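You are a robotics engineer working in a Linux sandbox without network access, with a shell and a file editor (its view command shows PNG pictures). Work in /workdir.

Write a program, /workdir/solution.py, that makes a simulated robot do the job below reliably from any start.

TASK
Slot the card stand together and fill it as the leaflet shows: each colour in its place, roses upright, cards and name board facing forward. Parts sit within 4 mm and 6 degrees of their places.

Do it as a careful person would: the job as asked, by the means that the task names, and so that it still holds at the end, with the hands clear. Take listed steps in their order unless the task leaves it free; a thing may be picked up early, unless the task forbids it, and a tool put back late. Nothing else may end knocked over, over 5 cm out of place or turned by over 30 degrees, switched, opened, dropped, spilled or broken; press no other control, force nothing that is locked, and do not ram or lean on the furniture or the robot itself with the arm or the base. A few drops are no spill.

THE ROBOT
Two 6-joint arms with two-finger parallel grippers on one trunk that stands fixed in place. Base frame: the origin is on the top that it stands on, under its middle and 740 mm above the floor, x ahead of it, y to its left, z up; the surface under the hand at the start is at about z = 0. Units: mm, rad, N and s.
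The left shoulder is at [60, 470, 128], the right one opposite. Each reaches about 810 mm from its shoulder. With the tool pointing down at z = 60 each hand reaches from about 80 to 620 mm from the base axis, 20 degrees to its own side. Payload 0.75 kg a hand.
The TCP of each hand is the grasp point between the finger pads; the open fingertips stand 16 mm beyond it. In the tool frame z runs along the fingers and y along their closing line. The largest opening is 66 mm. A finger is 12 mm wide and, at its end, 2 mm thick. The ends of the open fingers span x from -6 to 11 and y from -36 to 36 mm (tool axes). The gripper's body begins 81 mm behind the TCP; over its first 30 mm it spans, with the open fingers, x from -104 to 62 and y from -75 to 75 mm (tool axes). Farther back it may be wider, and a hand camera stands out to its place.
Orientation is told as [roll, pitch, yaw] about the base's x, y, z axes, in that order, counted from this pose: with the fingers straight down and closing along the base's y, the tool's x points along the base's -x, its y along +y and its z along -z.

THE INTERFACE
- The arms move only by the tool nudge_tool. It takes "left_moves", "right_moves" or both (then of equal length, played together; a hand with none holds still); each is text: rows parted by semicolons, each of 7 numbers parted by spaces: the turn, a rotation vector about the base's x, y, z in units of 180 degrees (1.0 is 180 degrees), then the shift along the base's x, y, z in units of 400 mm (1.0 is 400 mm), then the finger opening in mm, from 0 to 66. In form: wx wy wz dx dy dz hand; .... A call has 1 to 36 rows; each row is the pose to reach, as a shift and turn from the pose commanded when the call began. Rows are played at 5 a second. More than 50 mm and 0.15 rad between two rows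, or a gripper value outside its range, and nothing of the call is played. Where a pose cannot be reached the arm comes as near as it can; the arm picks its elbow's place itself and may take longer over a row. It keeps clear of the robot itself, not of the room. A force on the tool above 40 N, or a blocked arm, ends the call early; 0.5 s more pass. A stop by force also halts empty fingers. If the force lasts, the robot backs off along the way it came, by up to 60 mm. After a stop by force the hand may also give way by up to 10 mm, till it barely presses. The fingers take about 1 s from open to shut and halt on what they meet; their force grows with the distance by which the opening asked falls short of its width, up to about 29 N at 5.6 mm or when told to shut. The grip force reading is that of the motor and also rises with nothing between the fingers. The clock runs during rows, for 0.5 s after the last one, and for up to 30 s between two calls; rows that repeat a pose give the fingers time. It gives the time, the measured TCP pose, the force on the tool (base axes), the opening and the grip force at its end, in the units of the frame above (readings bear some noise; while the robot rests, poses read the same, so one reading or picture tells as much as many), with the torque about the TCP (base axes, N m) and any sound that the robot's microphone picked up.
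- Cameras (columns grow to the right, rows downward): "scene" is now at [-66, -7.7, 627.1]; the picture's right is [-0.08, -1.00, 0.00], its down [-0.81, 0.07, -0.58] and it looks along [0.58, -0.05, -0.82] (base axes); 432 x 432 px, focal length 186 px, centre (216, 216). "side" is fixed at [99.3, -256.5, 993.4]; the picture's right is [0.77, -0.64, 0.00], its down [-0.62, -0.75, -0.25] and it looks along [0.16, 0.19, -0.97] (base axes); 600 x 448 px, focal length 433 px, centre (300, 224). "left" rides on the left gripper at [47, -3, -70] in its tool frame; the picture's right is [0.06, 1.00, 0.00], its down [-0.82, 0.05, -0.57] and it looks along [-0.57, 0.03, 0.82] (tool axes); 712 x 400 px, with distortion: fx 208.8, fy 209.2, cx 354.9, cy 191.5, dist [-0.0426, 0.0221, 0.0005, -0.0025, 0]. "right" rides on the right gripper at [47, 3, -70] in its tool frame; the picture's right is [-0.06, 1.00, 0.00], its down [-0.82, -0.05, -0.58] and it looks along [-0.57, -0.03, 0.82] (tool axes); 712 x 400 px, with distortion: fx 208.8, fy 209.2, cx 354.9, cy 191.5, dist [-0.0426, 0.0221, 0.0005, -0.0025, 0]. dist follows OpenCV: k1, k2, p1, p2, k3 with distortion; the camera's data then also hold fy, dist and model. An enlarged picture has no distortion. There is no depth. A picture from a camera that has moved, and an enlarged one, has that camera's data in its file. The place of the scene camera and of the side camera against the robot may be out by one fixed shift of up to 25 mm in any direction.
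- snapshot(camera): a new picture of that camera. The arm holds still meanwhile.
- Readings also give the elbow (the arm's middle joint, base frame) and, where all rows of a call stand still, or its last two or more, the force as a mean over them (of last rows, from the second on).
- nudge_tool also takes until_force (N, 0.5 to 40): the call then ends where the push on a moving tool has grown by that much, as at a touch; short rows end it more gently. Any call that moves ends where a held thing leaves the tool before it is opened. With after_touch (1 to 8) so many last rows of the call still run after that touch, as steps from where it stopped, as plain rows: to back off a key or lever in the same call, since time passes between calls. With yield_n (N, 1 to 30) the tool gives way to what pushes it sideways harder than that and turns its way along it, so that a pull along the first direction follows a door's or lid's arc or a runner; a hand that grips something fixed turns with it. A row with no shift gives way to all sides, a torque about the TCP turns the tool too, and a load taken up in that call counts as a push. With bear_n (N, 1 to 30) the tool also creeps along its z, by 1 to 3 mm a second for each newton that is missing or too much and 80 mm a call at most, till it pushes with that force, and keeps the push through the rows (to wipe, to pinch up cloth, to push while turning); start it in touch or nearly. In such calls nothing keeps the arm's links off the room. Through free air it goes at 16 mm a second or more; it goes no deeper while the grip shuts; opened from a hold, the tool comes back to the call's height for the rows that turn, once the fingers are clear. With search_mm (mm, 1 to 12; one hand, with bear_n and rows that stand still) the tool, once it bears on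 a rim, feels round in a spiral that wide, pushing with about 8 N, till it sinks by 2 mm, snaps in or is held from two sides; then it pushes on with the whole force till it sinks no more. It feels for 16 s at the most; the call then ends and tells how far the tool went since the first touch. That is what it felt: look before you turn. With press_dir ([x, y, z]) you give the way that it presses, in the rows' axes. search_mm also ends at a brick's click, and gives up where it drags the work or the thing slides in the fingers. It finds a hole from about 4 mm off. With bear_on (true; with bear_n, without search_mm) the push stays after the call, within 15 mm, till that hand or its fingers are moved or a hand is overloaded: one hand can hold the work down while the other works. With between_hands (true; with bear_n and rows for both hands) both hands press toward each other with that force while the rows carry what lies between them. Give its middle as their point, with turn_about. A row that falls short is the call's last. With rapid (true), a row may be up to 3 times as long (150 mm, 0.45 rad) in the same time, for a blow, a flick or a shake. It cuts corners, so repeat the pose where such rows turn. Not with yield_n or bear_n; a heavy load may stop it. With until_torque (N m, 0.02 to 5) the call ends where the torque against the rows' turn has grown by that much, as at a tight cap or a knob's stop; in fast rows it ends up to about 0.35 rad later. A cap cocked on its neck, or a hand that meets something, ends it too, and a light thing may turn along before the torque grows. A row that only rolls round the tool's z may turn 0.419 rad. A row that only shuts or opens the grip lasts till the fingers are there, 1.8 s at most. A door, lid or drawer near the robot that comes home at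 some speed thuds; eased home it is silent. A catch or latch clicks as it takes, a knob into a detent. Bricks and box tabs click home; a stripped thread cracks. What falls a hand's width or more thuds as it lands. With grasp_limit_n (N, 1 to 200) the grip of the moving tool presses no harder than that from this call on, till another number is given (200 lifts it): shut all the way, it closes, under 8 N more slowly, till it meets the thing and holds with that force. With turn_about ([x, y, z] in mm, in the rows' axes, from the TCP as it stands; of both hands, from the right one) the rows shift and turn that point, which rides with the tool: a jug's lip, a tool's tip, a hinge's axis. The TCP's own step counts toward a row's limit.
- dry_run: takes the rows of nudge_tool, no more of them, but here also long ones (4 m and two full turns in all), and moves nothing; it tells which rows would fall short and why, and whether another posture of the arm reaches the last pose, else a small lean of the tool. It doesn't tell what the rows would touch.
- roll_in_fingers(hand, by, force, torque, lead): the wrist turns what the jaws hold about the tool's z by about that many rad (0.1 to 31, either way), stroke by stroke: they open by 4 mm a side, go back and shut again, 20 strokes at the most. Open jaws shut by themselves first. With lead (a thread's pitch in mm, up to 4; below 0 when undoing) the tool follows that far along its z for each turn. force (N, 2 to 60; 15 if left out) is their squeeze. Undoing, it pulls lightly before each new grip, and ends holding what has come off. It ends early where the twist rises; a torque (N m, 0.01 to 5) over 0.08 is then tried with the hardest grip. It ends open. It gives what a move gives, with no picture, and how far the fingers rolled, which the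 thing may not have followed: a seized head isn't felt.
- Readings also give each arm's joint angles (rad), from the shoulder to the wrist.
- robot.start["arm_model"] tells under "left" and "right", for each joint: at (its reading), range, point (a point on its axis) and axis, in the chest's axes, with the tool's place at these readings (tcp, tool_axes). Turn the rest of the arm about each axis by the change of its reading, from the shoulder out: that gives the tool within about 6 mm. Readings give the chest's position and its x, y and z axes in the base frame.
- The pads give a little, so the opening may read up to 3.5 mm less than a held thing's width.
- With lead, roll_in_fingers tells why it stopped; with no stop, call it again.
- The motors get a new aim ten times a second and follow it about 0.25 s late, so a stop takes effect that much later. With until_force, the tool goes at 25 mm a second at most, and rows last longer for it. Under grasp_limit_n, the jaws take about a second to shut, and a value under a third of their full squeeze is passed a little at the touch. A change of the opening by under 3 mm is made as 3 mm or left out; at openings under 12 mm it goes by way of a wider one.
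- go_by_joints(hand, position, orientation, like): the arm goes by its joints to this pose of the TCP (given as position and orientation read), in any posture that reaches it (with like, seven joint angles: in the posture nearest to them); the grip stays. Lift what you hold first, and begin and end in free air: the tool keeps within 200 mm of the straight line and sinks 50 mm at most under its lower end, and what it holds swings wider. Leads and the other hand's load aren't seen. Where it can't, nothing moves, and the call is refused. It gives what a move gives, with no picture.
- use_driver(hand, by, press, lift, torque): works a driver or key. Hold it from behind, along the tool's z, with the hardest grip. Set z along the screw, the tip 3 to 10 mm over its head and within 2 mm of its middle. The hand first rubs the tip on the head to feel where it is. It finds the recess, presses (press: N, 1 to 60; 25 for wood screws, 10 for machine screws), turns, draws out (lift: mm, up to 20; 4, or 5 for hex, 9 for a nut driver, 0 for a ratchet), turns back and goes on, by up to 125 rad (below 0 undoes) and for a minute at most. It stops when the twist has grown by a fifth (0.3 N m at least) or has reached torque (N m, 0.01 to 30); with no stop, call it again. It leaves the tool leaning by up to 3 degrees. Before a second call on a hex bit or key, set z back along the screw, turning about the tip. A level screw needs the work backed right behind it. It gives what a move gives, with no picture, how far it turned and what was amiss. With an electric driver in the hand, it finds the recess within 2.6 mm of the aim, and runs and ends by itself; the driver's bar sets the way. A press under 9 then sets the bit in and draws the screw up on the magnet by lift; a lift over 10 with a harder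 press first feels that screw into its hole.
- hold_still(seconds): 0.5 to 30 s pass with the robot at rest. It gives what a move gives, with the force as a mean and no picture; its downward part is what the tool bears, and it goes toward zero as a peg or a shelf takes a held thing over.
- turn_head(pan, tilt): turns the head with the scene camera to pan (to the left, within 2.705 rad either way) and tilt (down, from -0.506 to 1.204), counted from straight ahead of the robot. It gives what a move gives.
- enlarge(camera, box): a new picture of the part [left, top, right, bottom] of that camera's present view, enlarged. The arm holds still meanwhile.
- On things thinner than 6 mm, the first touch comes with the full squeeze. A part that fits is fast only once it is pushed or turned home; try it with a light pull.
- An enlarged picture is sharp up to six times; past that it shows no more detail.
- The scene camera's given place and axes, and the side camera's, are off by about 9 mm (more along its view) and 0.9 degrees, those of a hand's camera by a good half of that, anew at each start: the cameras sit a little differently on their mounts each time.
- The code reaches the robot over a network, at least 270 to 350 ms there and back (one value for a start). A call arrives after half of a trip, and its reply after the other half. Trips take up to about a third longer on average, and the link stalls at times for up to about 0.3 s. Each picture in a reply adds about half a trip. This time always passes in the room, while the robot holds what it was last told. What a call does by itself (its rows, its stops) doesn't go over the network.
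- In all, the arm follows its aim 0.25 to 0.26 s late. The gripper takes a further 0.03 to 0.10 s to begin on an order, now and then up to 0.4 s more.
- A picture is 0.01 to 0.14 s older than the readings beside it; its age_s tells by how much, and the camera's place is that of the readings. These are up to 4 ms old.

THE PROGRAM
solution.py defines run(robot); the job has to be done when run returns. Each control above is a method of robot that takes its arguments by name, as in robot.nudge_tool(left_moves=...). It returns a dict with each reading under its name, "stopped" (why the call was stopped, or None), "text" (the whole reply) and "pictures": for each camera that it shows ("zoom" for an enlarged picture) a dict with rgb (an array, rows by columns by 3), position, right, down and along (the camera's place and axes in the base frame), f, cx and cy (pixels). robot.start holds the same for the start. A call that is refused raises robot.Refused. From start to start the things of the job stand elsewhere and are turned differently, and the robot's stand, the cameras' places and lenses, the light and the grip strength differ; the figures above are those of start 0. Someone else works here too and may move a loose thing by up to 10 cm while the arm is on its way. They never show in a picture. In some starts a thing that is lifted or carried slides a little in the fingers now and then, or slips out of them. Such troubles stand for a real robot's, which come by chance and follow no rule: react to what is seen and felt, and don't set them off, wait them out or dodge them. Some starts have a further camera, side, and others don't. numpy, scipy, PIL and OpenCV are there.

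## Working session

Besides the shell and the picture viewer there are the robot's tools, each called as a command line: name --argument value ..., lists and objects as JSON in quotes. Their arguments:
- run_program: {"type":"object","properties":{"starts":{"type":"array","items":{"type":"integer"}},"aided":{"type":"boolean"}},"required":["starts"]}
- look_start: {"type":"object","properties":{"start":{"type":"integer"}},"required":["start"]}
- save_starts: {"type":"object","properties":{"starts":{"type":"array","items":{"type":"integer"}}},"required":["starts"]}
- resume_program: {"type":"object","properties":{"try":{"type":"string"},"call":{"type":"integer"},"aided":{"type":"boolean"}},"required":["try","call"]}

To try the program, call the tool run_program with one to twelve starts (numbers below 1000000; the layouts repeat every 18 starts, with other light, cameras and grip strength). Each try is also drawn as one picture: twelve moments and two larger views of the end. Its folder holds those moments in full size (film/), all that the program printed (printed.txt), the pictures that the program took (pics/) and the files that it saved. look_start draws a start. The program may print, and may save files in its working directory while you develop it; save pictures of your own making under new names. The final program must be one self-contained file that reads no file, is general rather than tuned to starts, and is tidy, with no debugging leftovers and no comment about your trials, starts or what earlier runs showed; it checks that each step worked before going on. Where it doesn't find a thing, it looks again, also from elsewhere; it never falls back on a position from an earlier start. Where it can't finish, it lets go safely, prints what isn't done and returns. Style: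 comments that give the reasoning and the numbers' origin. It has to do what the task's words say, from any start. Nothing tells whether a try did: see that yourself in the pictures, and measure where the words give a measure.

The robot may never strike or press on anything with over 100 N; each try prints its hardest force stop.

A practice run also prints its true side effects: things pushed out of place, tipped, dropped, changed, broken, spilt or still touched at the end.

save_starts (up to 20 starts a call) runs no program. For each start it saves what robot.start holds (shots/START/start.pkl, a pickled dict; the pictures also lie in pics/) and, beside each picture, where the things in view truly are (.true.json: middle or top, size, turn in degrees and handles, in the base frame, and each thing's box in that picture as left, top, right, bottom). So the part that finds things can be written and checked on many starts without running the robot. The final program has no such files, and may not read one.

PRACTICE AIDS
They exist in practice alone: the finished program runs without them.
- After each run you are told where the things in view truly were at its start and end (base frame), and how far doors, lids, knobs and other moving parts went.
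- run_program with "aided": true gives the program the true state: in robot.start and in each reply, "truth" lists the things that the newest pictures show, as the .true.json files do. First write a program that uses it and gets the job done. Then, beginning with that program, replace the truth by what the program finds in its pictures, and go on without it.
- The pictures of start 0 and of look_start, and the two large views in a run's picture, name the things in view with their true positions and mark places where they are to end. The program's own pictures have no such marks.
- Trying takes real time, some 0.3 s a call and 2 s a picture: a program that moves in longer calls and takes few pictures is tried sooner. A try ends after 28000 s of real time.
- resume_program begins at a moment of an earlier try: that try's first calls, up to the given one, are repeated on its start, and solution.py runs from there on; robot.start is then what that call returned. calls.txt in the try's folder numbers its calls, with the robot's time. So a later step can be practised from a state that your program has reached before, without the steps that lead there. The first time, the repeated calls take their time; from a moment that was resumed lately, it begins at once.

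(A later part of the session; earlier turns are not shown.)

```bash
cd /workdir/runs; grep -h TEXT 019_*/log.txt | sed 's/TEXT [0-9]* //; s/[0-9.]\+/N/g' | sort | uniq -c | sort -rn | head -8 | cut -c1-200; grep -E "print purple|^\[|SETBACK|=====" 019_start40/log.txt | head -24 | cut -c1-100; for s in 36 41 43 33; do echo "-- $s"; grep -Ev 'creep|TEXT' 019_start$s/log.txt | grep -B3 'SETBACK' | grep -Ev '^--' | cut -c1-140 | head -24; done
```

```text
      1 left hand out of reach, approached as far as the arm can: row N (row N: the arm is stretched; short by N mm and N rad)
[3.1 2.6 0.8 3.3 2.1 0.  6.1]
===== left panel l 0.6 20/62/-10 24.176583854
===== right panel l 2.2 -5/40/-30 28.918902495
===== back rail r 0.1 0/26/10 32.536665577
SETBACK Failed('the back rail and the stand are not seen where they should be')
===== back rail r 0.0 1/26/10 50.663005891
===== front ledge r 0.0 0/21/0 53.163483636
===== middle ledge r 0.0 0/21/0 57.802212575
===== back ledge r 1.6 0/21/0 62.025958003
===== name board r 1.4 0/24/0 66.809388897
===== purple card l 0.0 0/77/0 71.333495898
===== red card l 0.2 -17/77/-10 75.354623894
===== blue card l 0.2 0/77/0 82.196482729
===== green card l 0.3 -17/77/-10 86.207709971
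===== pink card l 0.2 0/77/0 91.372086813
===== yellow card l 0.7 -34/77/0 94.981360961
-- 36
 fit 39 pre rank0 panel 0.84/137 panel  0.86/36
 moved [ 0.4   2.67 -0.04  0.21 -0.    0.09]
 fit 41 close rank0 panel 0.56/129 panel  0.86/36
SETBACK Failed('the panel is not where it was')
 fit 45 close rank0 panel 0.68/146 panel  0.84/31
  dip across 0.69 along [1.14 1.24] joints [ -2.1    6.5  -10.45   3.21   3.87  -0.1 ] way [-1  1  1 -1 -1  1] sag [  1.08 -21.61  27.74  -9
 fit 47 at rank0 panel 0.40/143 panel  0.85/33
SETBACK Failed('the panel is not where it was')
   print name board -1.0 -0.6 222 0.82
===== right panel l 4.6 20/62/-10s 55.299998738
 fit 49 pre rank0 panel 0.33/164 panel  1.00/34
SETBACK Failed('the panel is not where it was')
-- 41
  dip across 2.33 along [-0.39 -0.74] joints [ 0.37  0.35 -2.7  -6.74 -4.35 10.31] way [-1  1 -1  1 -1 -1] sag [  0.83  -6.78   8.13 -13.35 
  dip across 0.88 along [-0.02  0.16] joints [-0.43 -1.09  2.15  5.29 -1.33 -4.1 ] way [-1  1 -1  1 -1 -1] sag [  1.16  -6.47   5.69 -19.41 
 fit 43 at rank0 panel 0.58/143 panel  0.83/26
SETBACK Failed('the panel is not where it was')
 fit 120 pre rank0 ledge 1.00/58 ledge 1.00/45
 moved [ 0.39  1.17  0.    0.   -0.    0.04]
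 fit 122 close rank0 ledge 0.02/54 ledge 0.98/40
SETBACK Failed('the ledge is not where it was')
 width 2.0
 fit 252 held rank0 green 0.88/8
 in hand [ 0.35  0.01 -0.05  0.31 -0.29 -0.25] 2.0
SETBACK Blocked('no free way')
   print name board -1.0 -0.5 282 0.66
   print name board -1.0 -0.5 366 0.69
===== green card l 1.0 -34/81/-30 114.956125212
SETBACK Blocked('no free way')
 fit 315 gate18 rank0 green 0.83/34 base 0.73/29 panel 0.73/108 panel 0.52/9 blue 1.00/20 red 0.97/18 purple 0.50/10 name b 0.86/46 back r 1
  misses [-72.97 -26.96  14.28 -75.4  -37.8   32.02] tilt [ 14.11 -12.2   -5.52] in hand [ 0.27  0.1   0.45 -0.37 -0.01 -0.14] base [ 325.39
 CAUGHT green card 18.0
SETBACK Failed('the green card would not go in')
-- 43
CHECKPOINT 224 middle ledge t 409.9 wall 515
===== middle ledge l 0.8 0/21/30 45.113783335
 fit 111 pre rank0 ledge 0.03/57 board  1.00/51 name b 0.92/16 ledge 0.97/61
SETBACK Failed('the ledge is not where it was')
-- 33
 fit 92 pre rank0 ledge 1.00/80 board  1.00/50 name b 1.00/7 ledge 0.90/21 ledge 0.95/55
 moved [-0.06  1.96  0.    0.    0.   -0.02]
 fit 94 close rank0 ledge 0.09/57 board  0.99/20 name b 1.00/3 ledge 0.84/3 ledge 0.94/50
SETBACK Failed('the ledge is not where it was')
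```

```bash
cd /workdir; ls; ls dev; wc -l dev/p*.py dev/h_dev.py solution.py; cat dev/mk.sh; cat dev/run.sh
```

```text
__pycache__
bak
data
dev
dump.py
mont.py
pics
runs
shots
solution.py
start0
an1.py
an2.py
an3.py
an4.py
dbg.py
dbg2.py
ed.py
h_dev.py
he.pkl
kin.py
mk.sh
p1_geom.py
p2_parts.py
p3_vision.py
p4_arm.py
p5_plan.py
p6_find.py
p7_job.py
plot.py
poses.pkl
rect.py
run.sh
t1.py
t10.py
t11.py
t12.py
t13.py
t2.py
t3.py
t4.py
t5.py
t6.py
t7.py
t8.py
t9.py
tile.py
x1.py
x2.py
x3.py
x4.py
x5.py
x6.py
x7.py
x8.py
x9.py
x_common.py
   244 dev/p1_geom.py
    85 dev/p2_parts.py
   398 dev/p3_vision.py
   276 dev/p4_arm.py
   313 dev/p5_plan.py
   222 dev/p6_find.py
   492 dev/p7_job.py
    10 dev/plot.py
    73 dev/h_dev.py
  2103 solution.py
  4216 total
#!/bin/bash
cd /workdir; cat dev/p[0-9]_*.py dev/h_dev.py "$@" > solution.py; python3 -m py_compile solution.py
mkdir -p bak; cp solution.py bak/solution_$(date +%d_%H%M).py
#!/bin/bash
# usage: dev/run.sh script.py args  -> runs script with all parts prepended (cwd /tmp/w)
s=$(realpath $1); shift; cd /workdir; mkdir -p /tmp/w
cat dev/p[0-9]_*.py dev/h_dev.py dev/dbg2.py $s > /tmp/_t_$$.py; cd /tmp/w; OMP_NUM_THREADS=1 OPENBLAS_NUM_THREADS=1 python3 /tmp/_t_$$.py "$@"; rm /tmp/_t_$$.py
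```

```bash
cd /workdir/dev; cat p1_geom.py p2_parts.py
```

```text
import functools
import itertools
from dataclasses import dataclass

import cv2
import numpy as np
from scipy.optimize import linear_sum_assignment
from scipy.sparse.csgraph import dijkstra
from scipy.spatial.transform import Rotation

cv2.setNumThreads(1)
DEG = np.pi / 180
UP = np.array([0.0, 0, 1])
HALF_TURN = np.diag([-1.0, -1, 1, 1])


# ----------------------------------------------------------------------------
# Poses (4 x 4 matrices, mm)
# ----------------------------------------------------------------------------

def turn(vector):
    return cv2.Rodrigues(np.asarray(vector, float))[0]


def turn_vector(matrix):
    return Rotation.from_matrix(matrix[:3, :3]).as_rotvec()


def pose(place=(0, 0, 0), rotation=(0, 0, 0)):
    """The pose with this place and rotation (a matrix or a rotation vector)."""
    out = np.eye(4)
    out[:3, :3] = rotation if np.ndim(rotation) == 2 else turn(rotation)
    out[:3, 3] = place
    return out


def flat(x, y, yaw, z=0.0):
    return pose((x, y, z), (0, 0, yaw))


def inv(p):
    return pose(-p[:3, :3].T @ p[:3, 3], p[:3, :3].T)


def apply(p, points):
    return np.asarray(points, float) @ p[:3, :3].T + p[:3, 3]


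def carried(poses, pieces):
    """Pieces (m, 8, 3) at each of n poses: (n, m, 8, 3)."""
    return pieces @ np.swapaxes(poses[:, None, :3, :3], -1, -2) + poses[:, None, None, :3, 3]


def shifted(p, shift):
    return pose(shift) @ p


def backed(tool, far):
    """A tool pose drawn back along its fingers."""
    return tool @ pose((0, 0, -far))


def twist(p):
    return np.r_[p[:3, 3], turn_vector(p)]


def adjoint(p):
    """Carries a small shift and turn from a pose's own axes into those it is given in."""
    out = np.zeros((6, 6))
    x, y, z = p[:3, 3]
    out[:3, :3] = out[3:, 3:] = p[:3, :3]
    out[:3, 3:] = np.array([[0, -z, y], [z, 0, -x], [-y, x, 0]]) @ p[:3, :3]
    return out


def yaw_of(p):
    return np.arctan2(p[1, 0], p[0, 0])


def unit(v):
    return v / np.maximum(np.linalg.norm(v, axis=-1, keepdims=True), 1e-9)


def between(a, b, share):
    """The pose that lies this share of the way from a to b."""
    step = turn_vector(b[:3, :3] @ a[:3, :3].T)
    return pose(a[:3, 3] + share * (b[:3, 3] - a[:3, 3]), turn(share * step) @ a[:3, :3])


# ----------------------------------------------------------------------------
# Shapes: unions of convex six-sided pieces
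# ----------------------------------------------------------------------------

CORNER_BITS = np.array(list(itertools.product((0, 1), repeat=3)))
PIECE_EDGES = [(a, a | bit) for a in range(8) for bit in (1, 2, 4) if not a & bit]


def taper(low, high, z0, z1):
    """A piece with the section low = (x0, x1, y0, y1) at z0 and high at z1."""
    return np.array([[(low, high)[k][i], (low, high)[k][2 + j], (z0, z1)[k]]
                     for i, j, k in CORNER_BITS], float)


def box(x0, x1, y0, y1, z0, z1):
    return taper((x0, x1, y0, y1), (x0, x1, y0, y1), z0, z1)


def planes_of(piece):
    """Outward normals and offsets of the six sides."""
    planes = []
    for axis, end in itertools.product(range(3), (0, 1)):
        side = piece[CORNER_BITS[:, axis] == end]
        normal = unit(np.cross(side[3] - side[0], side[2] - side[1]))
        normal *= np.sign(normal @ (side.mean(0) - piece.mean(0)))
        planes.append([*normal, normal @ side.mean(0)])
    return np.array(planes)


def carve(block, cuts):
    """The boxes that are left of a block when the cuts are taken out of it."""
    left = [tuple(block)]
    for cut in cuts:
        rests = []
        for rest in left:
            rest = list(rest)
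            if any(cut[i] >= rest[i + 1] or cut[i + 1] <= rest[i] for i in (0, 2, 4)):
                rests.append(rest)
                continue
            for i in (4, 2, 0):
                if cut[i] > rest[i]:
                    rests.append(rest[:i + 1] + [cut[i]] + rest[i + 2:])
                    rest[i] = cut[i]
                if cut[i + 1] < rest[i + 1]:
                    rests.append(rest[:i] + [cut[i + 1]] + rest[i + 1:])
                    rest[i + 1] = cut[i + 1]
        left = rests
    return [box(*rest) for rest in left]


class Shape:
    """The edges are what pictures are fitted to, the solid what the arms keep clear of,
    and the plain pieces are where the shape's own colour shows."""

    def __init__(self, pieces, hollows=(), outline=True):
        self.pieces = np.array(pieces)
        self.planes = np.array([planes_of(piece) for piece in pieces])
        self.low = self.pieces.min((0, 1))
        self.high = self.pieces.max((0, 1))
        self.corners = box(*np.c_[self.low, self.high].ravel())
        self.hull = planes_of(self.corners)[None]
        self.hollows = np.reshape(hollows, (-1, 3, 2))
        self.solid = self.plain = self.pieces
        self.edges = self.find_edges() if outline else np.zeros((0, 2, 3))

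    def distance(self, points):
        """How far points lie outside (never too much), below 0 inside."""
        heights = points @ self.planes[..., :3].reshape(-1, 3).T - self.planes[..., 3].ravel()
        return heights.reshape(len(points), -1, 6).max(2).min(1)

    def find_edges(self):
        """The creases of the union: stretches of the pieces' edges round which
        the solid fills neither half of a small ring nor all of it."""
        ring = (np.arange(16) + 0.5) * np.pi / 8
        lines = {}
        for piece in self.pieces:
            for a, b in piece[PIECE_EDGES]:
                along = unit(b - a)
                across = unit(np.cross(along, np.eye(3)[np.argmin(abs(along))]))
                circle = 0.1 * (np.outer(np.cos(ring), across) + np.outer(np.sin(ring), np.cross(along, across)))
                foot = a - (a @ along) * along
                marks = np.unique(np.clip(self.pieces.reshape(-1, 3) @ along, a @ along, b @ along).round(2))
                for start, end in zip(marks, marks[1:]):
                    filled = (self.distance(foot + (start + end) / 2 * along + circle) < 1e-6).sum()
                    if filled not in (8, 16):
                        lines.setdefault(tuple(np.r_[foot, along].round(3) + 0.0), []).append([start, end])
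        edges = []
        for line, spans in lines.items():
            joined = []
            for start, end in sorted(spans):
                if joined and start <= joined[-1][1] + 0.01:
                    joined[-1][1] = max(end, joined[-1][1])
                else:
                    joined.append([start, end])
            edges += [line[:3] + np.outer(span, line[3:]) for span in joined if span[1] - span[0] > 2]
        return np.array(edges)

    def cast(self, origin, rays):
        """Where rays from one origin first meet the shape: their length factors
        (inf for a miss) and the normals there."""
        reach = np.full(len(rays), np.inf)
        normals = np.zeros((len(rays), 3))
        within = ((origin >= self.low) & (origin <= self.high)).all()
        near = np.flatnonzero(np.isfinite(enter(self.hull, origin, rays)[0][:, 0]) | within)
        if len(near):
            lengths, sides = enter(self.planes, origin, rays[near])
            first = lengths.argmin(1)
            rows = np.arange(len(near))
            reach[near] = lengths[rows, first]
            normals[near] = self.planes[first, sides[rows, first], :3]
        return reach, normals


def enter(planes, origin, rays):
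    """For each ray and convex piece: where it goes in, and through which side."""
    slopes = (rays @ planes[..., :3].reshape(-1, 3).T).reshape(len(rays), -1, 6)
    slopes[slopes == 0] = 1e-12
    crossings = (planes[..., 3] - planes[..., :3] @ origin) / slopes
    inward = np.where(slopes < 0, crossings, -np.inf)
    first = inward.max(2)
    last = np.where(slopes > 0, crossings, np.inf).min(2)
    return np.where((first <= last) & (first > 0), first, np.inf), inward.argmax(2)


def slotted(width, depth, height, slots=(), notches=()):
    """A block on its bottom centre. Slots (x, y, length, width, depth) are cut
    from above, notches (x, width, depth) from below and right across."""
    cuts = [(x - a / 2, x + a / 2, y - b / 2, y + b / 2, height - d, height + 1) for x, y, a, b, d in slots]
    under = [(x - a / 2, x + a / 2, -depth, depth, -1, d) for x, a, d in notches]
    shape = Shape(carve((-width / 2, width / 2, -depth / 2, depth / 2, 0, height), cuts + under), cuts)
    shape.solid = shape.corners[None]
    return shape


def gaps(a, b):
    """How far apart convex pieces a[i] and b[i] are at the least, by the best separating axis."""
    edges = [piece[:, [4, 2, 1]] - piece[:, :1] for piece in (a, b)]
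    fans = edges + [piece[:, [3, 5, 6]] - piece[:, 7:] for piece in (a, b)]
    axes = [np.cross(fan, np.roll(fan, 1, 1)) for fan in fans]
    axes.append(np.cross(edges[0][:, :, None], edges[1][:, None]).reshape(-1, 9, 3))
    axes = np.swapaxes(unit(np.concatenate(axes, 1) + 1e-6 * UP), 1, 2)
    a, b = a @ axes, b @ axes
    return np.maximum(b.min(1) - a.max(1), a.min(1) - b.max(1)).max(1)


def clearance(moving, fixed, most=45.0):
    """For pieces (n, m, 8, 3), the gap to the nearest of the fixed pieces: (n, m)."""
    out = np.full(moving.shape[:2], most)
    low, high = moving.min(2)[:, :, None], moving.max(2)[:, :, None]
    for first in range(0, len(moving), 40):
        rows = slice(first, first + 40)
        apart = np.maximum(low[rows] - fixed.max(1), fixed.min(1) - high[rows]).max(-1)
        n, m, k = np.nonzero(apart < most)
        np.minimum.at(out[rows], (n, m), np.maximum(gaps(moving[rows][n, m], fixed[k]), apart[n, m, k]))
    return out


# ----------------------------------------------------------------------------
# The kit. Sizes are measured from close-up pictures of the parts. Every part has
# its origin at its bottom centre and the stand's axes: x to the right as seen
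# from the front, y from the front to the back, z up.
# ----------------------------------------------------------------------------

PANEL_X = 70.0      # the panels, and all notches that take them, are at +-70
JOINT = 6.8         # width of a slot or notch for a 6 mm board
CARD_X = 50.2       # middles of the two card slots of a ledge
CARD_DEPTH = 18.0
BASE_TOP = 19.0
PANEL_FOOT = 6.0    # floor of the base's slots


def stepped_panel():
    """The side panel as columns (front, back, height); posts have a 1 mm bevel."""
    seats = [(-62.4, -55.6, 20), (-49.6, -22.8, 24), (-17.0, 9.8, 54), (15.6, 42.4, 84), (51.0, 57.8, 102)]
    posts = [(-70, -62.4, 32), (-55.6, -49.6, 32), (-22.8, -17.0, 62), (9.8, 15.6, 92),
             (42.4, 51.0, 118), (57.8, 70, 118)]
    pieces = [box(-3, 3, a, b, 0, top) for a, b, top in seats]
    for a, b, top in posts:
        pieces.append(box(-3, 3, a, b, 0, top - 1))
        pieces.append(taper((-3, 3, a, b), (-2, 2, a + 1, b - 1), top - 1, top))
    shape = Shape(pieces)
    shape.solid = np.array([box(-3, 3, a, b, 0, top) for a, b, top in seats + posts])
    return shape


def notches(depth):
    return [(x, JOINT, depth) for x in (-PANEL_X, PANEL_X)]


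BASE = slotted(224, 162, BASE_TOP, [(x, 0, JOINT, 142, BASE_TOP - PANEL_FOOT) for x in (-PANEL_X, PANEL_X)])
PANEL = stepped_panel()
RAIL = slotted(208, 6, 40, notches=notches(14))
BOARD = slotted(208, 6, 32, notches=notches(6))
LEDGE = slotted(208, 26, 30, [(x, 0, 92.4, 4.4, CARD_DEPTH) for x in (-CARD_X, CARD_X)], notches(7))
CARD = slotted(90, 3, 90)
CARD.plain = np.array([box(-43, 43, -1, 1, 78, 88), box(-43, -36, -1, 1, 50, 78), box(36, 43, -1, 1, 50, 78)])

# The three blocks in which the parts stand ready.
PANEL_BLOCK = slotted(72, 160, 16, [(x, 0, 7.5, 144, 11) for x in (-22, 22)])
BOARD_BLOCK = slotted(110, 68, 13, [(0, y, 112, 7.5, 8) for y in (-21, 21)])
CARD_BLOCK = slotted(212, 148, 20, [(x, y, 94, 4.4, 15) for x in (-54, 54) for y in (-60, 0, 60)])

# The leaflet, on the middle of its lower edge; it leans back on a foot.
LEAFLET = Shape([taper((-210, 210, 0, 2), (-210, 210, 134, 136), 0, 265)])
LEAFLET.plain = np.array([taper((-205, 205, 2, 3), (-205, 205, 10, 11), 4, 20)])
LEAFLET.solid = np.array([taper((-210, 210, 0, 193), (-210, 210, 134, 140), 0, 265)])

# Colours (RGB) of faces that look up, in a picture in which the table has TABLE.
TABLE = np.array([125.0, 150, 175])
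PALE_WOOD, DARK_WOOD, TEAL, BLACK = (180, 160, 122), (147, 118, 82), (55, 125, 125), (30, 31, 34)
PAPER = (225, 232, 236)
CARD_COLOURS = {"purple": (128, 108, 185), "red": (165, 60, 62), "blue": (100, 145, 205),
                "green": (90, 132, 85), "pink": (195, 130, 150), "yellow": (200, 172, 70)}

# A finger in tool axes, its inner face at y = 0: a wedge whose 10 x 1.6 mm end lies
# 16 mm beyond the TCP. Slopes are from the outlines in the hand cameras' pictures.
TIP_Z = 16.0
TIP = np.array([3.6, 0, TIP_Z])
WIDEST = 66.0


def finger_section(up):
    return -1.4 - 0.37 * up, 8.6 + 0.19 * up, 0.1 * up, 1.6 + 0.47 * up


FINGER_WEDGE = taper(finger_section(48), finger_section(0), TIP_Z - 48, TIP_Z)
FINGER_ROOT = [taper((-28, 28, 6.5, 27), finger_section(48), -48, TIP_Z - 48), box(-26, 28, 6.5, 27, -81, -48)]
FINGERS = {side: Shape([FINGER_WEDGE * [1, side, 1]]) for side in (1, -1)}
FINGER_ROOTS = {side: Shape([piece * [1, side, 1] for piece in FINGER_ROOT], outline=False) for side in (1, -1)}
# Behind the fingers: their rail, the camera housings on either side, and the wrist.
PALM = Shape([box(-38, 32, -75, 75, -122, -81), box(-120, -38, -26, 26, -140, -81),
              box(32, 62, -20, 20, -122, -81), box(-45, 40, -38, 38, -225, -122)], outline=False)
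FOREARM = Shape([box(-30, 30, -32, 32, -35, 320)], outline=False)
UPPER_ARM = Shape([box(-25, 40, -42, 42, 0, 320)], outline=False)


def hand_pieces(width):
    """Both fingers at this opening, and the palm, in tool axes."""
    fingers = [np.r_[FINGERS[side].solid, FINGER_ROOTS[side].solid] + (0, side * width / 2, 0) for side in (1, -1)]
    return np.concatenate(fingers + [PALM.solid])
```

```bash
cd /workdir/dev; cat p3_vision.py
```

```text
# ----------------------------------------------------------------------------
# Vision: the known shapes are fitted to the edges in the pictures. Cameras, hands
# and parts are frames in one tree, with one joint covariance (a Kalman filter).
# ----------------------------------------------------------------------------

def spread(mm, degrees):
    """Standard deviations of a pose: one number or three for each half."""
    return np.r_[np.broadcast_to(mm, 3), np.broadcast_to(degrees, 3) * DEG]


class Frame:
    def __init__(self, name, parent, local, shape=None, colour=BLACK):
        self.name, self.parent, self.local = name, parent, local
        self.shape, self.colour = shape, np.array(colour, float)
        self.free = []      # which of its three shifts and three turns are unknowns
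        self.slot = None    # their rows of the covariance

    @property
    def world(self):
        return self.local if self.parent is None else self.parent.world @ self.local

    @property
    def corners(self):
        return apply(self.world, self.shape.corners)

    def chain(self):
        return [self] + ([] if self.parent is None else self.parent.chain())


class Lens:
    """A pinhole camera on a frame of the model."""

    def __init__(self, camera, size, focal, centre):
        self.camera, self.size, self.focal, self.centre = camera, size, focal, centre

    def project(self, points):
        """Pixels of points that are given in the camera's frame."""
        return points[..., :2] / np.maximum(points[..., 2:], 1e-3) * self.focal + self.centre

    def pixels(self, points):
        return self.project(apply(inv(self.camera.world), points))

    def rays(self, pixels):
        return np.c_[(pixels - self.centre) / self.focal, np.ones(len(pixels))]

    def inside(self, pixels, margin=3):
        return ((pixels >= margin) & (pixels < self.size - 1 - margin)).all(-1)

    def window(self, points):
        """The corner and size of the part of the picture that shows these points."""
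        pixels = np.clip(self.pixels(points), 0, self.size)
        # Enlarging gains nothing past six times.
        size = self.size * np.clip((np.ptp(pixels, axis=0) / self.size).max() * 1.05, 1 / 6, 1)
        return np.clip((pixels.min(0) + pixels.max(0) - size) / 2, 0, self.size - size), size

    def zoomed(self, points):
        corner, size = self.window(points)
        scale = self.size / size
        return Lens(self.camera, self.size, self.focal * scale, (self.centre - corner) * scale)


class View(Lens):
    """An enlarged picture; these have no distortion. The gain takes out its colour cast."""

    def __init__(self, picture, camera, gain=1):
        # Pixel centres are at whole numbers here, and half a pixel further in the camera's data.
        super().__init__(camera, np.array(picture["rgb"].shape[1::-1]),
                         np.array([picture["f"], picture.get("fy", picture["f"])], float),
                         np.array([picture["cx"], picture["cy"]]) - 0.5)
        self.rgb = picture["rgb"]
        self.image = cv2.GaussianBlur((self.rgb * gain).astype(np.float32), (0, 0), 0.7)

    def colours(self, pixels):
        grid = pixels.reshape(len(pixels), -1, 2).astype(np.float32)
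        out = cv2.remap(self.image, grid, None, cv2.INTER_LINEAR, borderMode=cv2.BORDER_REPLICATE)
        return out.reshape(pixels.shape[:-1] + (3,))

    def gain(self):
        """What would give the table its usual colour; it is the bluest thing in the workplace."""
        pixels = self.pixels(np.mgrid[0:600:12, -450:450:12, 0:1].reshape(3, -1).T)
        seen = self.colours(pixels[self.inside(pixels), None])[:, 0]
        seen = seen[seen[:, 2] > 0.6 * np.percentile(seen[:, 2], 80)]
        blueness = seen[:, 2] / (seen[:, 0] + 1)
        return TABLE / np.median(seen[blueness >= np.percentile(blueness, 30)], axis=0)


def tones(rgb):
    """Log colours with brightness played down, since shadows change it and leave the hue."""
    logs = np.log(rgb + 12)
    return logs - 0.7 * logs.mean(-1, keepdims=True)


class Samples:
    """Points on visible edges, as arrays with one row for each."""

    def __init__(self, **arrays):
        self.__dict__.update(arrays)

    def __len__(self):
        return len(self.pixel)

    def __getitem__(self, rows):
        return Samples(**{key: value[rows] for key, value in self.__dict__.items()})


class Model:
    """All frames, how well each is known, and the fit to pictures."""

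    def __init__(self):
        self.frames = []
        self.covariance = np.zeros((0, 0))
        self.random = np.random.default_rng(0)

    def add(self, frame, sigma=None, free=range(6)):
        self.frames.append(frame)
        if sigma is not None:
            count = len(self.covariance)
            frame.free, frame.slot = list(free), slice(count, count + len(free))
            self.covariance = np.pad(self.covariance, (0, len(free)))
            self.loosen(frame, sigma)
        return frame

    def loosen(self, frame, sigma, about=np.eye(4)):
        """Allow for a frame having moved, by shifts and turns of a pose that rides on it."""
        root = (adjoint(about) * sigma)[frame.free]
        self.covariance[frame.slot, frame.slot] += root @ root.T

    def fade(self, frame, keep, sigma, rest=np.eye(4)):
        """Let a frame's offset from its place of rest partly die away, and a new one arise."""
        frame.local = between(rest, frame.local, keep)
        self.covariance[frame.slot] *= keep
        self.covariance[:, frame.slot] *= keep
        self.loosen(frame, sigma * np.sqrt(1 - keep ** 2))

    def reset(self, frame, parent, local, sigma, about=np.eye(4)):
        """Hang a frame anew, forgetting what was known of it."""
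        frame.parent, frame.local = parent, local
        self.covariance[frame.slot] = 0
        self.covariance[:, frame.slot] = 0
        self.loosen(frame, sigma, about)

    def turn_round(self, frame):
        """Count the other side of a thing that looks the same from both as its front."""
        frame.local = frame.local @ HALF_TURN
        signs = np.diag(adjoint(HALF_TURN))
        self.covariance[frame.slot] *= signs[:, None]
        self.covariance[:, frame.slot] *= signs

    def state(self):
        return [(frame, frame.parent, frame.local) for frame in self.frames], self.covariance.copy()

    def restore(self, state):
        for frame, parent, local in state[0]:
            frame.parent, frame.local = parent, local
        self.covariance = state[1].copy()

    def displace(self, state, change):
        for frame, _, local in state[0]:
            if frame.slot is not None:
                step = np.zeros(6)
                step[frame.free] = change[frame.slot]
                frame.local = local @ pose(step[:3], step[3:])

    def motion(self, frame, observer):
        """How the unknowns move a frame against an observer: 6 rows (shift of the
        observer's origin and turn, in its axes) by one column for each unknown."""
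        out = np.zeros((6, len(self.covariance)))
        to_observer = inv(observer.world)
        for sign, chain in ((1, frame.chain()), (-1, observer.chain())):
            for link in chain:
                if link.slot is not None:
                    seen = to_observer @ link.world
                    out[:, link.slot] += sign * adjoint(seen)[:, link.free]
        return out

    def doubt(self, frame, other):
        """Standard deviations of a frame's pose against another, in its own axes."""
        rows = self.motion(other, frame)
        return np.sqrt(np.diag(rows @ self.covariance @ rows.T))

    def trace(self, view, rays):
        """Depth and expected colour along rays of a view."""
        camera = view.camera.world
        depth = np.full(len(rays), np.inf)
        colour = np.tile(TABLE, (len(rays), 1))
        for body in self.frames:
            if body.shape is None:
                continue
            placed = body.world
            local = inv(placed) @ camera
            directions = rays @ local[:3, :3].T
            reach, normals = body.shape.cast(local[:3, 3], directions)
            hit = np.flatnonzero(reach < depth)
            if len(hit):
                depth[hit] = reach[hit]
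                # The light comes from above: upright faces have about 0.62 of a top's brightness.
                shade = 0.62 + 0.38 * np.clip(normals[hit] @ placed[2, :3], -0.5, 1)
                points = local[:3, 3] + reach[hit, None] * directions[hit] + 0.05 * normals[hit]
                for hollow in body.shape.hollows:
                    within = ((points > hollow[:, 0]) & (points < hollow[:, 1])).all(1)
                    shade[within & (points[:, 2] < body.shape.high[2])] = 0.3
                colour[hit] = shade[:, None] * body.colour
        return depth, colour

    def samples(self, view, bodies, spacing=7.0, most=12):
        """Points on the edges of the bodies that this view should show."""
        to_camera = inv(view.camera.world)
        found = []
        for index, body in enumerate(bodies):
            edges = apply(to_camera @ body.world, body.shape.edges)
            # Spread the points evenly over the stretch of each edge that is in the picture.
            shares = np.linspace(0, 1, 33)
            dense = edges[:, :1] + shares[:, None] * (edges[:, 1:] - edges[:, :1])
            pixels = view.project(dense)
            shown = view.inside(pixels) & (dense[..., 2] > 15)
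            first, last = shown.argmax(1), 32 - shown[:, ::-1].argmax(1)
            rows = np.arange(len(edges))
            a, b = dense[rows, first], dense[rows, last]
            line = pixels[rows, last] - pixels[rows, first]
            length = np.linalg.norm(line, axis=1) * shown.any(1)
            counts = np.where(length < 5, 0, np.clip(length / spacing, 1, most)).astype(int)
            edge = np.repeat(rows, counts)
            share = (np.arange(len(edge)) - np.repeat(counts.cumsum() - counts, counts) + 0.5) / counts[edge]
            share = share * a[edge, 2] / (share * a[edge, 2] + (1 - share) * b[edge, 2])
            found.append((a[edge] + share[:, None] * (b - a)[edge], unit(line[edge]), np.full(len(edge), index),
                          np.clip(length[edge] / counts[edge] * 0.3, 1, 4), counts[edge]))
        point, along, owner, stretch, count = (np.concatenate(column) for column in zip(*found))
        normal = along[:, ::-1] * [-1, 1]
        out = Samples(point=point, pixel=view.project(point), normal=normal, owner=owner, stretch=stretch,
                      weight=np.minimum(1, np.sqrt(3 / count)))
        if not len(out):
            return out
        out = out[self.trace(view, view.rays(out.pixel))[0] > out.point[:, 2] - 0.7]
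        if not len(out):
            return out
        sides = self.trace(view, view.rays(np.r_[out.pixel + 1.5 * out.normal, out.pixel - 1.5 * out.normal]))
        ahead, behind = np.split(sides[1], 2)
        out.contrast = tones(ahead) - tones(behind)
        # Where both sides have the same colour there may be no edge to see.
        return out[np.linalg.norm(out.contrast, axis=1) > 0.06]

    def jacobian(self, view, bodies, samples):
        """Pixels by which each unknown moves each sample across its edge."""
        scaled = samples.normal * view.focal / samples.point[:, 2:]
        gradient = np.c_[scaled, -(scaled * samples.point[:, :2]).sum(1) / samples.point[:, 2]]
        lever = np.c_[gradient, np.cross(samples.point, gradient)]
        out = np.zeros((len(samples), len(self.covariance)))
        for index in np.unique(samples.owner):
            rows = samples.owner == index
            out[rows] = lever[rows] @ self.motion(bodies[index], view.camera)
        return out

    def foreseen(self, lens, bodies, noise):
        """The covariance that would be left if the bodies' edges were seen where they are
        expected, give or take so many pixels."""
        samples = self.samples(lens, bodies, spacing=14, most=6)
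        if not len(samples):
            return self.covariance
        plain = np.minimum(1, np.linalg.norm(samples.contrast, axis=1) / 0.4)
        rows = self.jacobian(lens, bodies, samples) * (plain * np.sqrt(samples.weight) / noise)[:, None]
        return np.linalg.solve(np.eye(len(rows.T)) + self.covariance @ rows.T @ rows, self.covariance)

    def fit(self, views, bodies, groups=None):
        """Fit to views taken with nothing moved in between. Groups of bodies are
        searched for in turn, each narrowing the search for the next; then all are
        polished together. Gives {body: (share of its samples that match, their number)}."""
        state = self.state()
        prior = self.covariance
        change = np.zeros(len(prior))
        evidence = {}

        def posterior(items):
            information = sum((item[0] for item in items), 0 * prior)
            covariance = np.linalg.solve(np.eye(len(prior)) + prior @ information, prior)
            covariance = (covariance + covariance.T) / 2
            return covariance @ sum((item[1] for item in items), 0 * change), covariance

        def solve():
            change[:], self.covariance = posterior(evidence.values())
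            self.displace(state, change)

        def gather(view, group, samples, rows, offset, weight):
            for index, body in enumerate(group):
                weighted = rows.T * (weight * (samples.owner == index))
                evidence[view, body] = weighted @ rows, weighted @ (offset + rows @ change)

        for view in views:
            for group in groups or [bodies]:
                for _ in range(3):
                    samples = self.samples(view, group)
                    if len(samples) < 6:
                        break
                    rows = self.jacobian(view, group, samples)
                    mean, known = posterior([item for (seen, body), item in evidence.items()
                                             if seen is not view or body not in group])
                    offset, weight = search(view, samples, rows, mean - change, known, self.random)
                    before = change.copy()
                    gather(view, group, samples, rows, offset, weight)
                    solve()
                    if np.percentile(abs(rows @ (change - before)), 90) < 4:
                        break
        for tolerance in (1.6, 1.0):
            quality = {body: np.zeros(2) for body in bodies}
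            for view in views:
                samples = self.samples(view, bodies)
                if not len(samples):
                    continue
                places, strengths = edge_candidates(view, samples, 5)
                offset, match = nearest(places, strengths, np.zeros(len(samples)), tolerance)
                gather(view, bodies, samples, self.jacobian(view, bodies, samples), offset,
                       match * samples.weight / EDGE_NOISE ** 2)
                for index, body in enumerate(bodies):
                    counts = samples.weight ** 2 * (samples.owner == index)     # long edges count for no more
                    quality[body] += counts @ (match > 0.2), counts.sum()
            solve()
        return {body: (hits / max(count, 1), count) for body, (hits, count) in quality.items()}


EDGE_NOISE = 0.8    # px; more than one sample scatters by, since neighbours err alike


def edge_candidates(view, samples, reach, keep=6):
    """Colour steps across each sample's edge, within reach pixels: where they are,
    and how well (0 to 1) each suits the step that is expected there."""
    steps = np.arange(-reach - 3, reach + 4)
    along = samples.normal[:, ::-1] * [1, -1] * samples.stretch[:, None]
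    pixels = samples.pixel[:, None] + steps[:, None] * samples.normal[:, None]
    profile = sum(view.colours(pixels + k * along[:, None]) for k in (-1, -0.5, 0, 0.5, 1)) / 5
    slope = np.linalg.norm(profile[:, 2:] - profile[:, :-2], axis=2)
    left, middle, right = slope[:, 1:-3], slope[:, 2:-2], slope[:, 3:-1]
    peak = (middle >= left) & (middle > right) & view.inside(pixels[:, 3:-3], 2)
    places = steps[3:-3] + 0.5 * (right - left) / np.maximum(2 * middle - left - right, 1e-6) * peak
    shades = tones(profile)
    step = shades[:, 5:-1] - shades[:, 1:-5]
    agreement = (unit(step) * unit(samples.contrast)[:, None]).sum(2)
    # Steps under about 6 grey levels are grain, of the wood or of the camera.
    strengths = peak * middle ** 2 / (middle ** 2 + 80) * np.clip(0.35 + 0.85 * agreement, 0.03, 1)
    best = np.argsort(-strengths, axis=1)[:, :keep]
    return np.take_along_axis(places, best, 1), np.take_along_axis(strengths, best, 1)


def nearest(places, strengths, expected, tolerance):
    """For each sample the candidate that best suits the expected place, and how well."""
    misses = (places - expected[..., None]) / np.expand_dims(tolerance, -1)
    matches = strengths / (1 + misses ** 2 / 2) ** 2
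    best = matches.argmax(-1)[..., None]
    return (np.take_along_axis(np.broadcast_to(places, matches.shape), best, -1)[..., 0],
            np.take_along_axis(matches, best, -1)[..., 0])


def search(view, samples, rows, mean, covariance, random, crowd=160):
    """Tell which picture edge belongs to which sample where the pose is too
    uncertain to take the nearest. Many guesses each tie a few random samples to
    edges; the guess that explains most of the other samples wins."""
    used = np.flatnonzero(abs(rows).max(0) > 0)
    sizes, axes = np.linalg.eigh(covariance[np.ix_(used, used)])
    full = rows[:, used] @ (axes * np.sqrt(np.maximum(sizes, 0)))
    sizes, axes = np.linalg.eigh(full.T @ full)
    count = int(np.clip((sizes > 0.1 * len(rows)).sum(), 1, 12))
    modes = full @ axes[:, -count:]
    centre = rows @ mean
    sigma = np.linalg.norm(full, axis=1)
    noise = np.sqrt(0.8 + np.maximum(sigma ** 2 - (modes ** 2).sum(1), 0))
    reach = int(np.clip(np.percentile(abs(centre) + 3 * sigma, 90), 5, 60))
    places, strengths = edge_candidates(view, samples, reach, keep=4 + reach // 6)
    places = places - centre[:, None]
    guesses = np.zeros((crowd, count))
    doubts = np.tile(np.eye(count), (crowd, 1, 1))
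    judges = random.permutation(len(rows))[:200]

    def scores(guesses, tolerance, rows):
        match = nearest(places[rows], strengths[rows], guesses @ modes[rows].T, tolerance * noise[rows])[1]
        return match @ samples.weight[rows] * len(modes) / len(match.T) - 0.7 * (guesses ** 2).sum(1)

    for stage in range(3 if reach > 8 else 1):
        for _ in range(count + 2):
            pick = random.choice(len(rows), crowd, p=samples.weight / samples.weight.sum())
            gain = np.einsum("hij,hj->hi", doubts, modes[pick])
            variance = (gain * modes[pick]).sum(1) + noise[pick] ** 2
            misses = places[pick] - (guesses * modes[pick]).sum(1)[:, None]
            odds = strengths[pick] ** 2 * np.exp(-misses ** 2 / (2 * variance[:, None]))
            choice = (np.c_[odds, np.full(crowd, 0.04)] / random.exponential(size=(crowd, odds.shape[1] + 1))).argmax(1)
            tied = choice < odds.shape[1]
            share = gain * (tied / variance)[:, None]
            guesses += share * misses[np.arange(crowd), choice * tied, None]
            doubts -= share[:, :, None] * gain[:, None]
        best = np.argsort(-scores(guesses, (2.5, 1.8, 1.4)[stage], judges))[:crowd // 4]
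        guesses, doubts = np.tile(guesses[best], (4, 1)), np.tile(doubts[best], (4, 1, 1))
    guesses = np.r_[guesses[:12], np.zeros((1, count))]
    for tolerance in (2.0, 1.5, 1.2):
        offset, match = nearest(places, strengths, guesses @ modes.T, tolerance * noise)
        weighted = modes.T * (match * samples.weight / noise ** 2)[:, None]
        guesses = np.linalg.solve(weighted @ modes + np.eye(count), weighted @ offset[..., None])[..., 0]
    winner = guesses[scores(guesses, 1.0, slice(None)).argmax()]
    offset, match = nearest(places, strengths, modes @ winner, 1.2 * noise)
    return offset + centre, match * samples.weight / (1.5 * noise) ** 2
```

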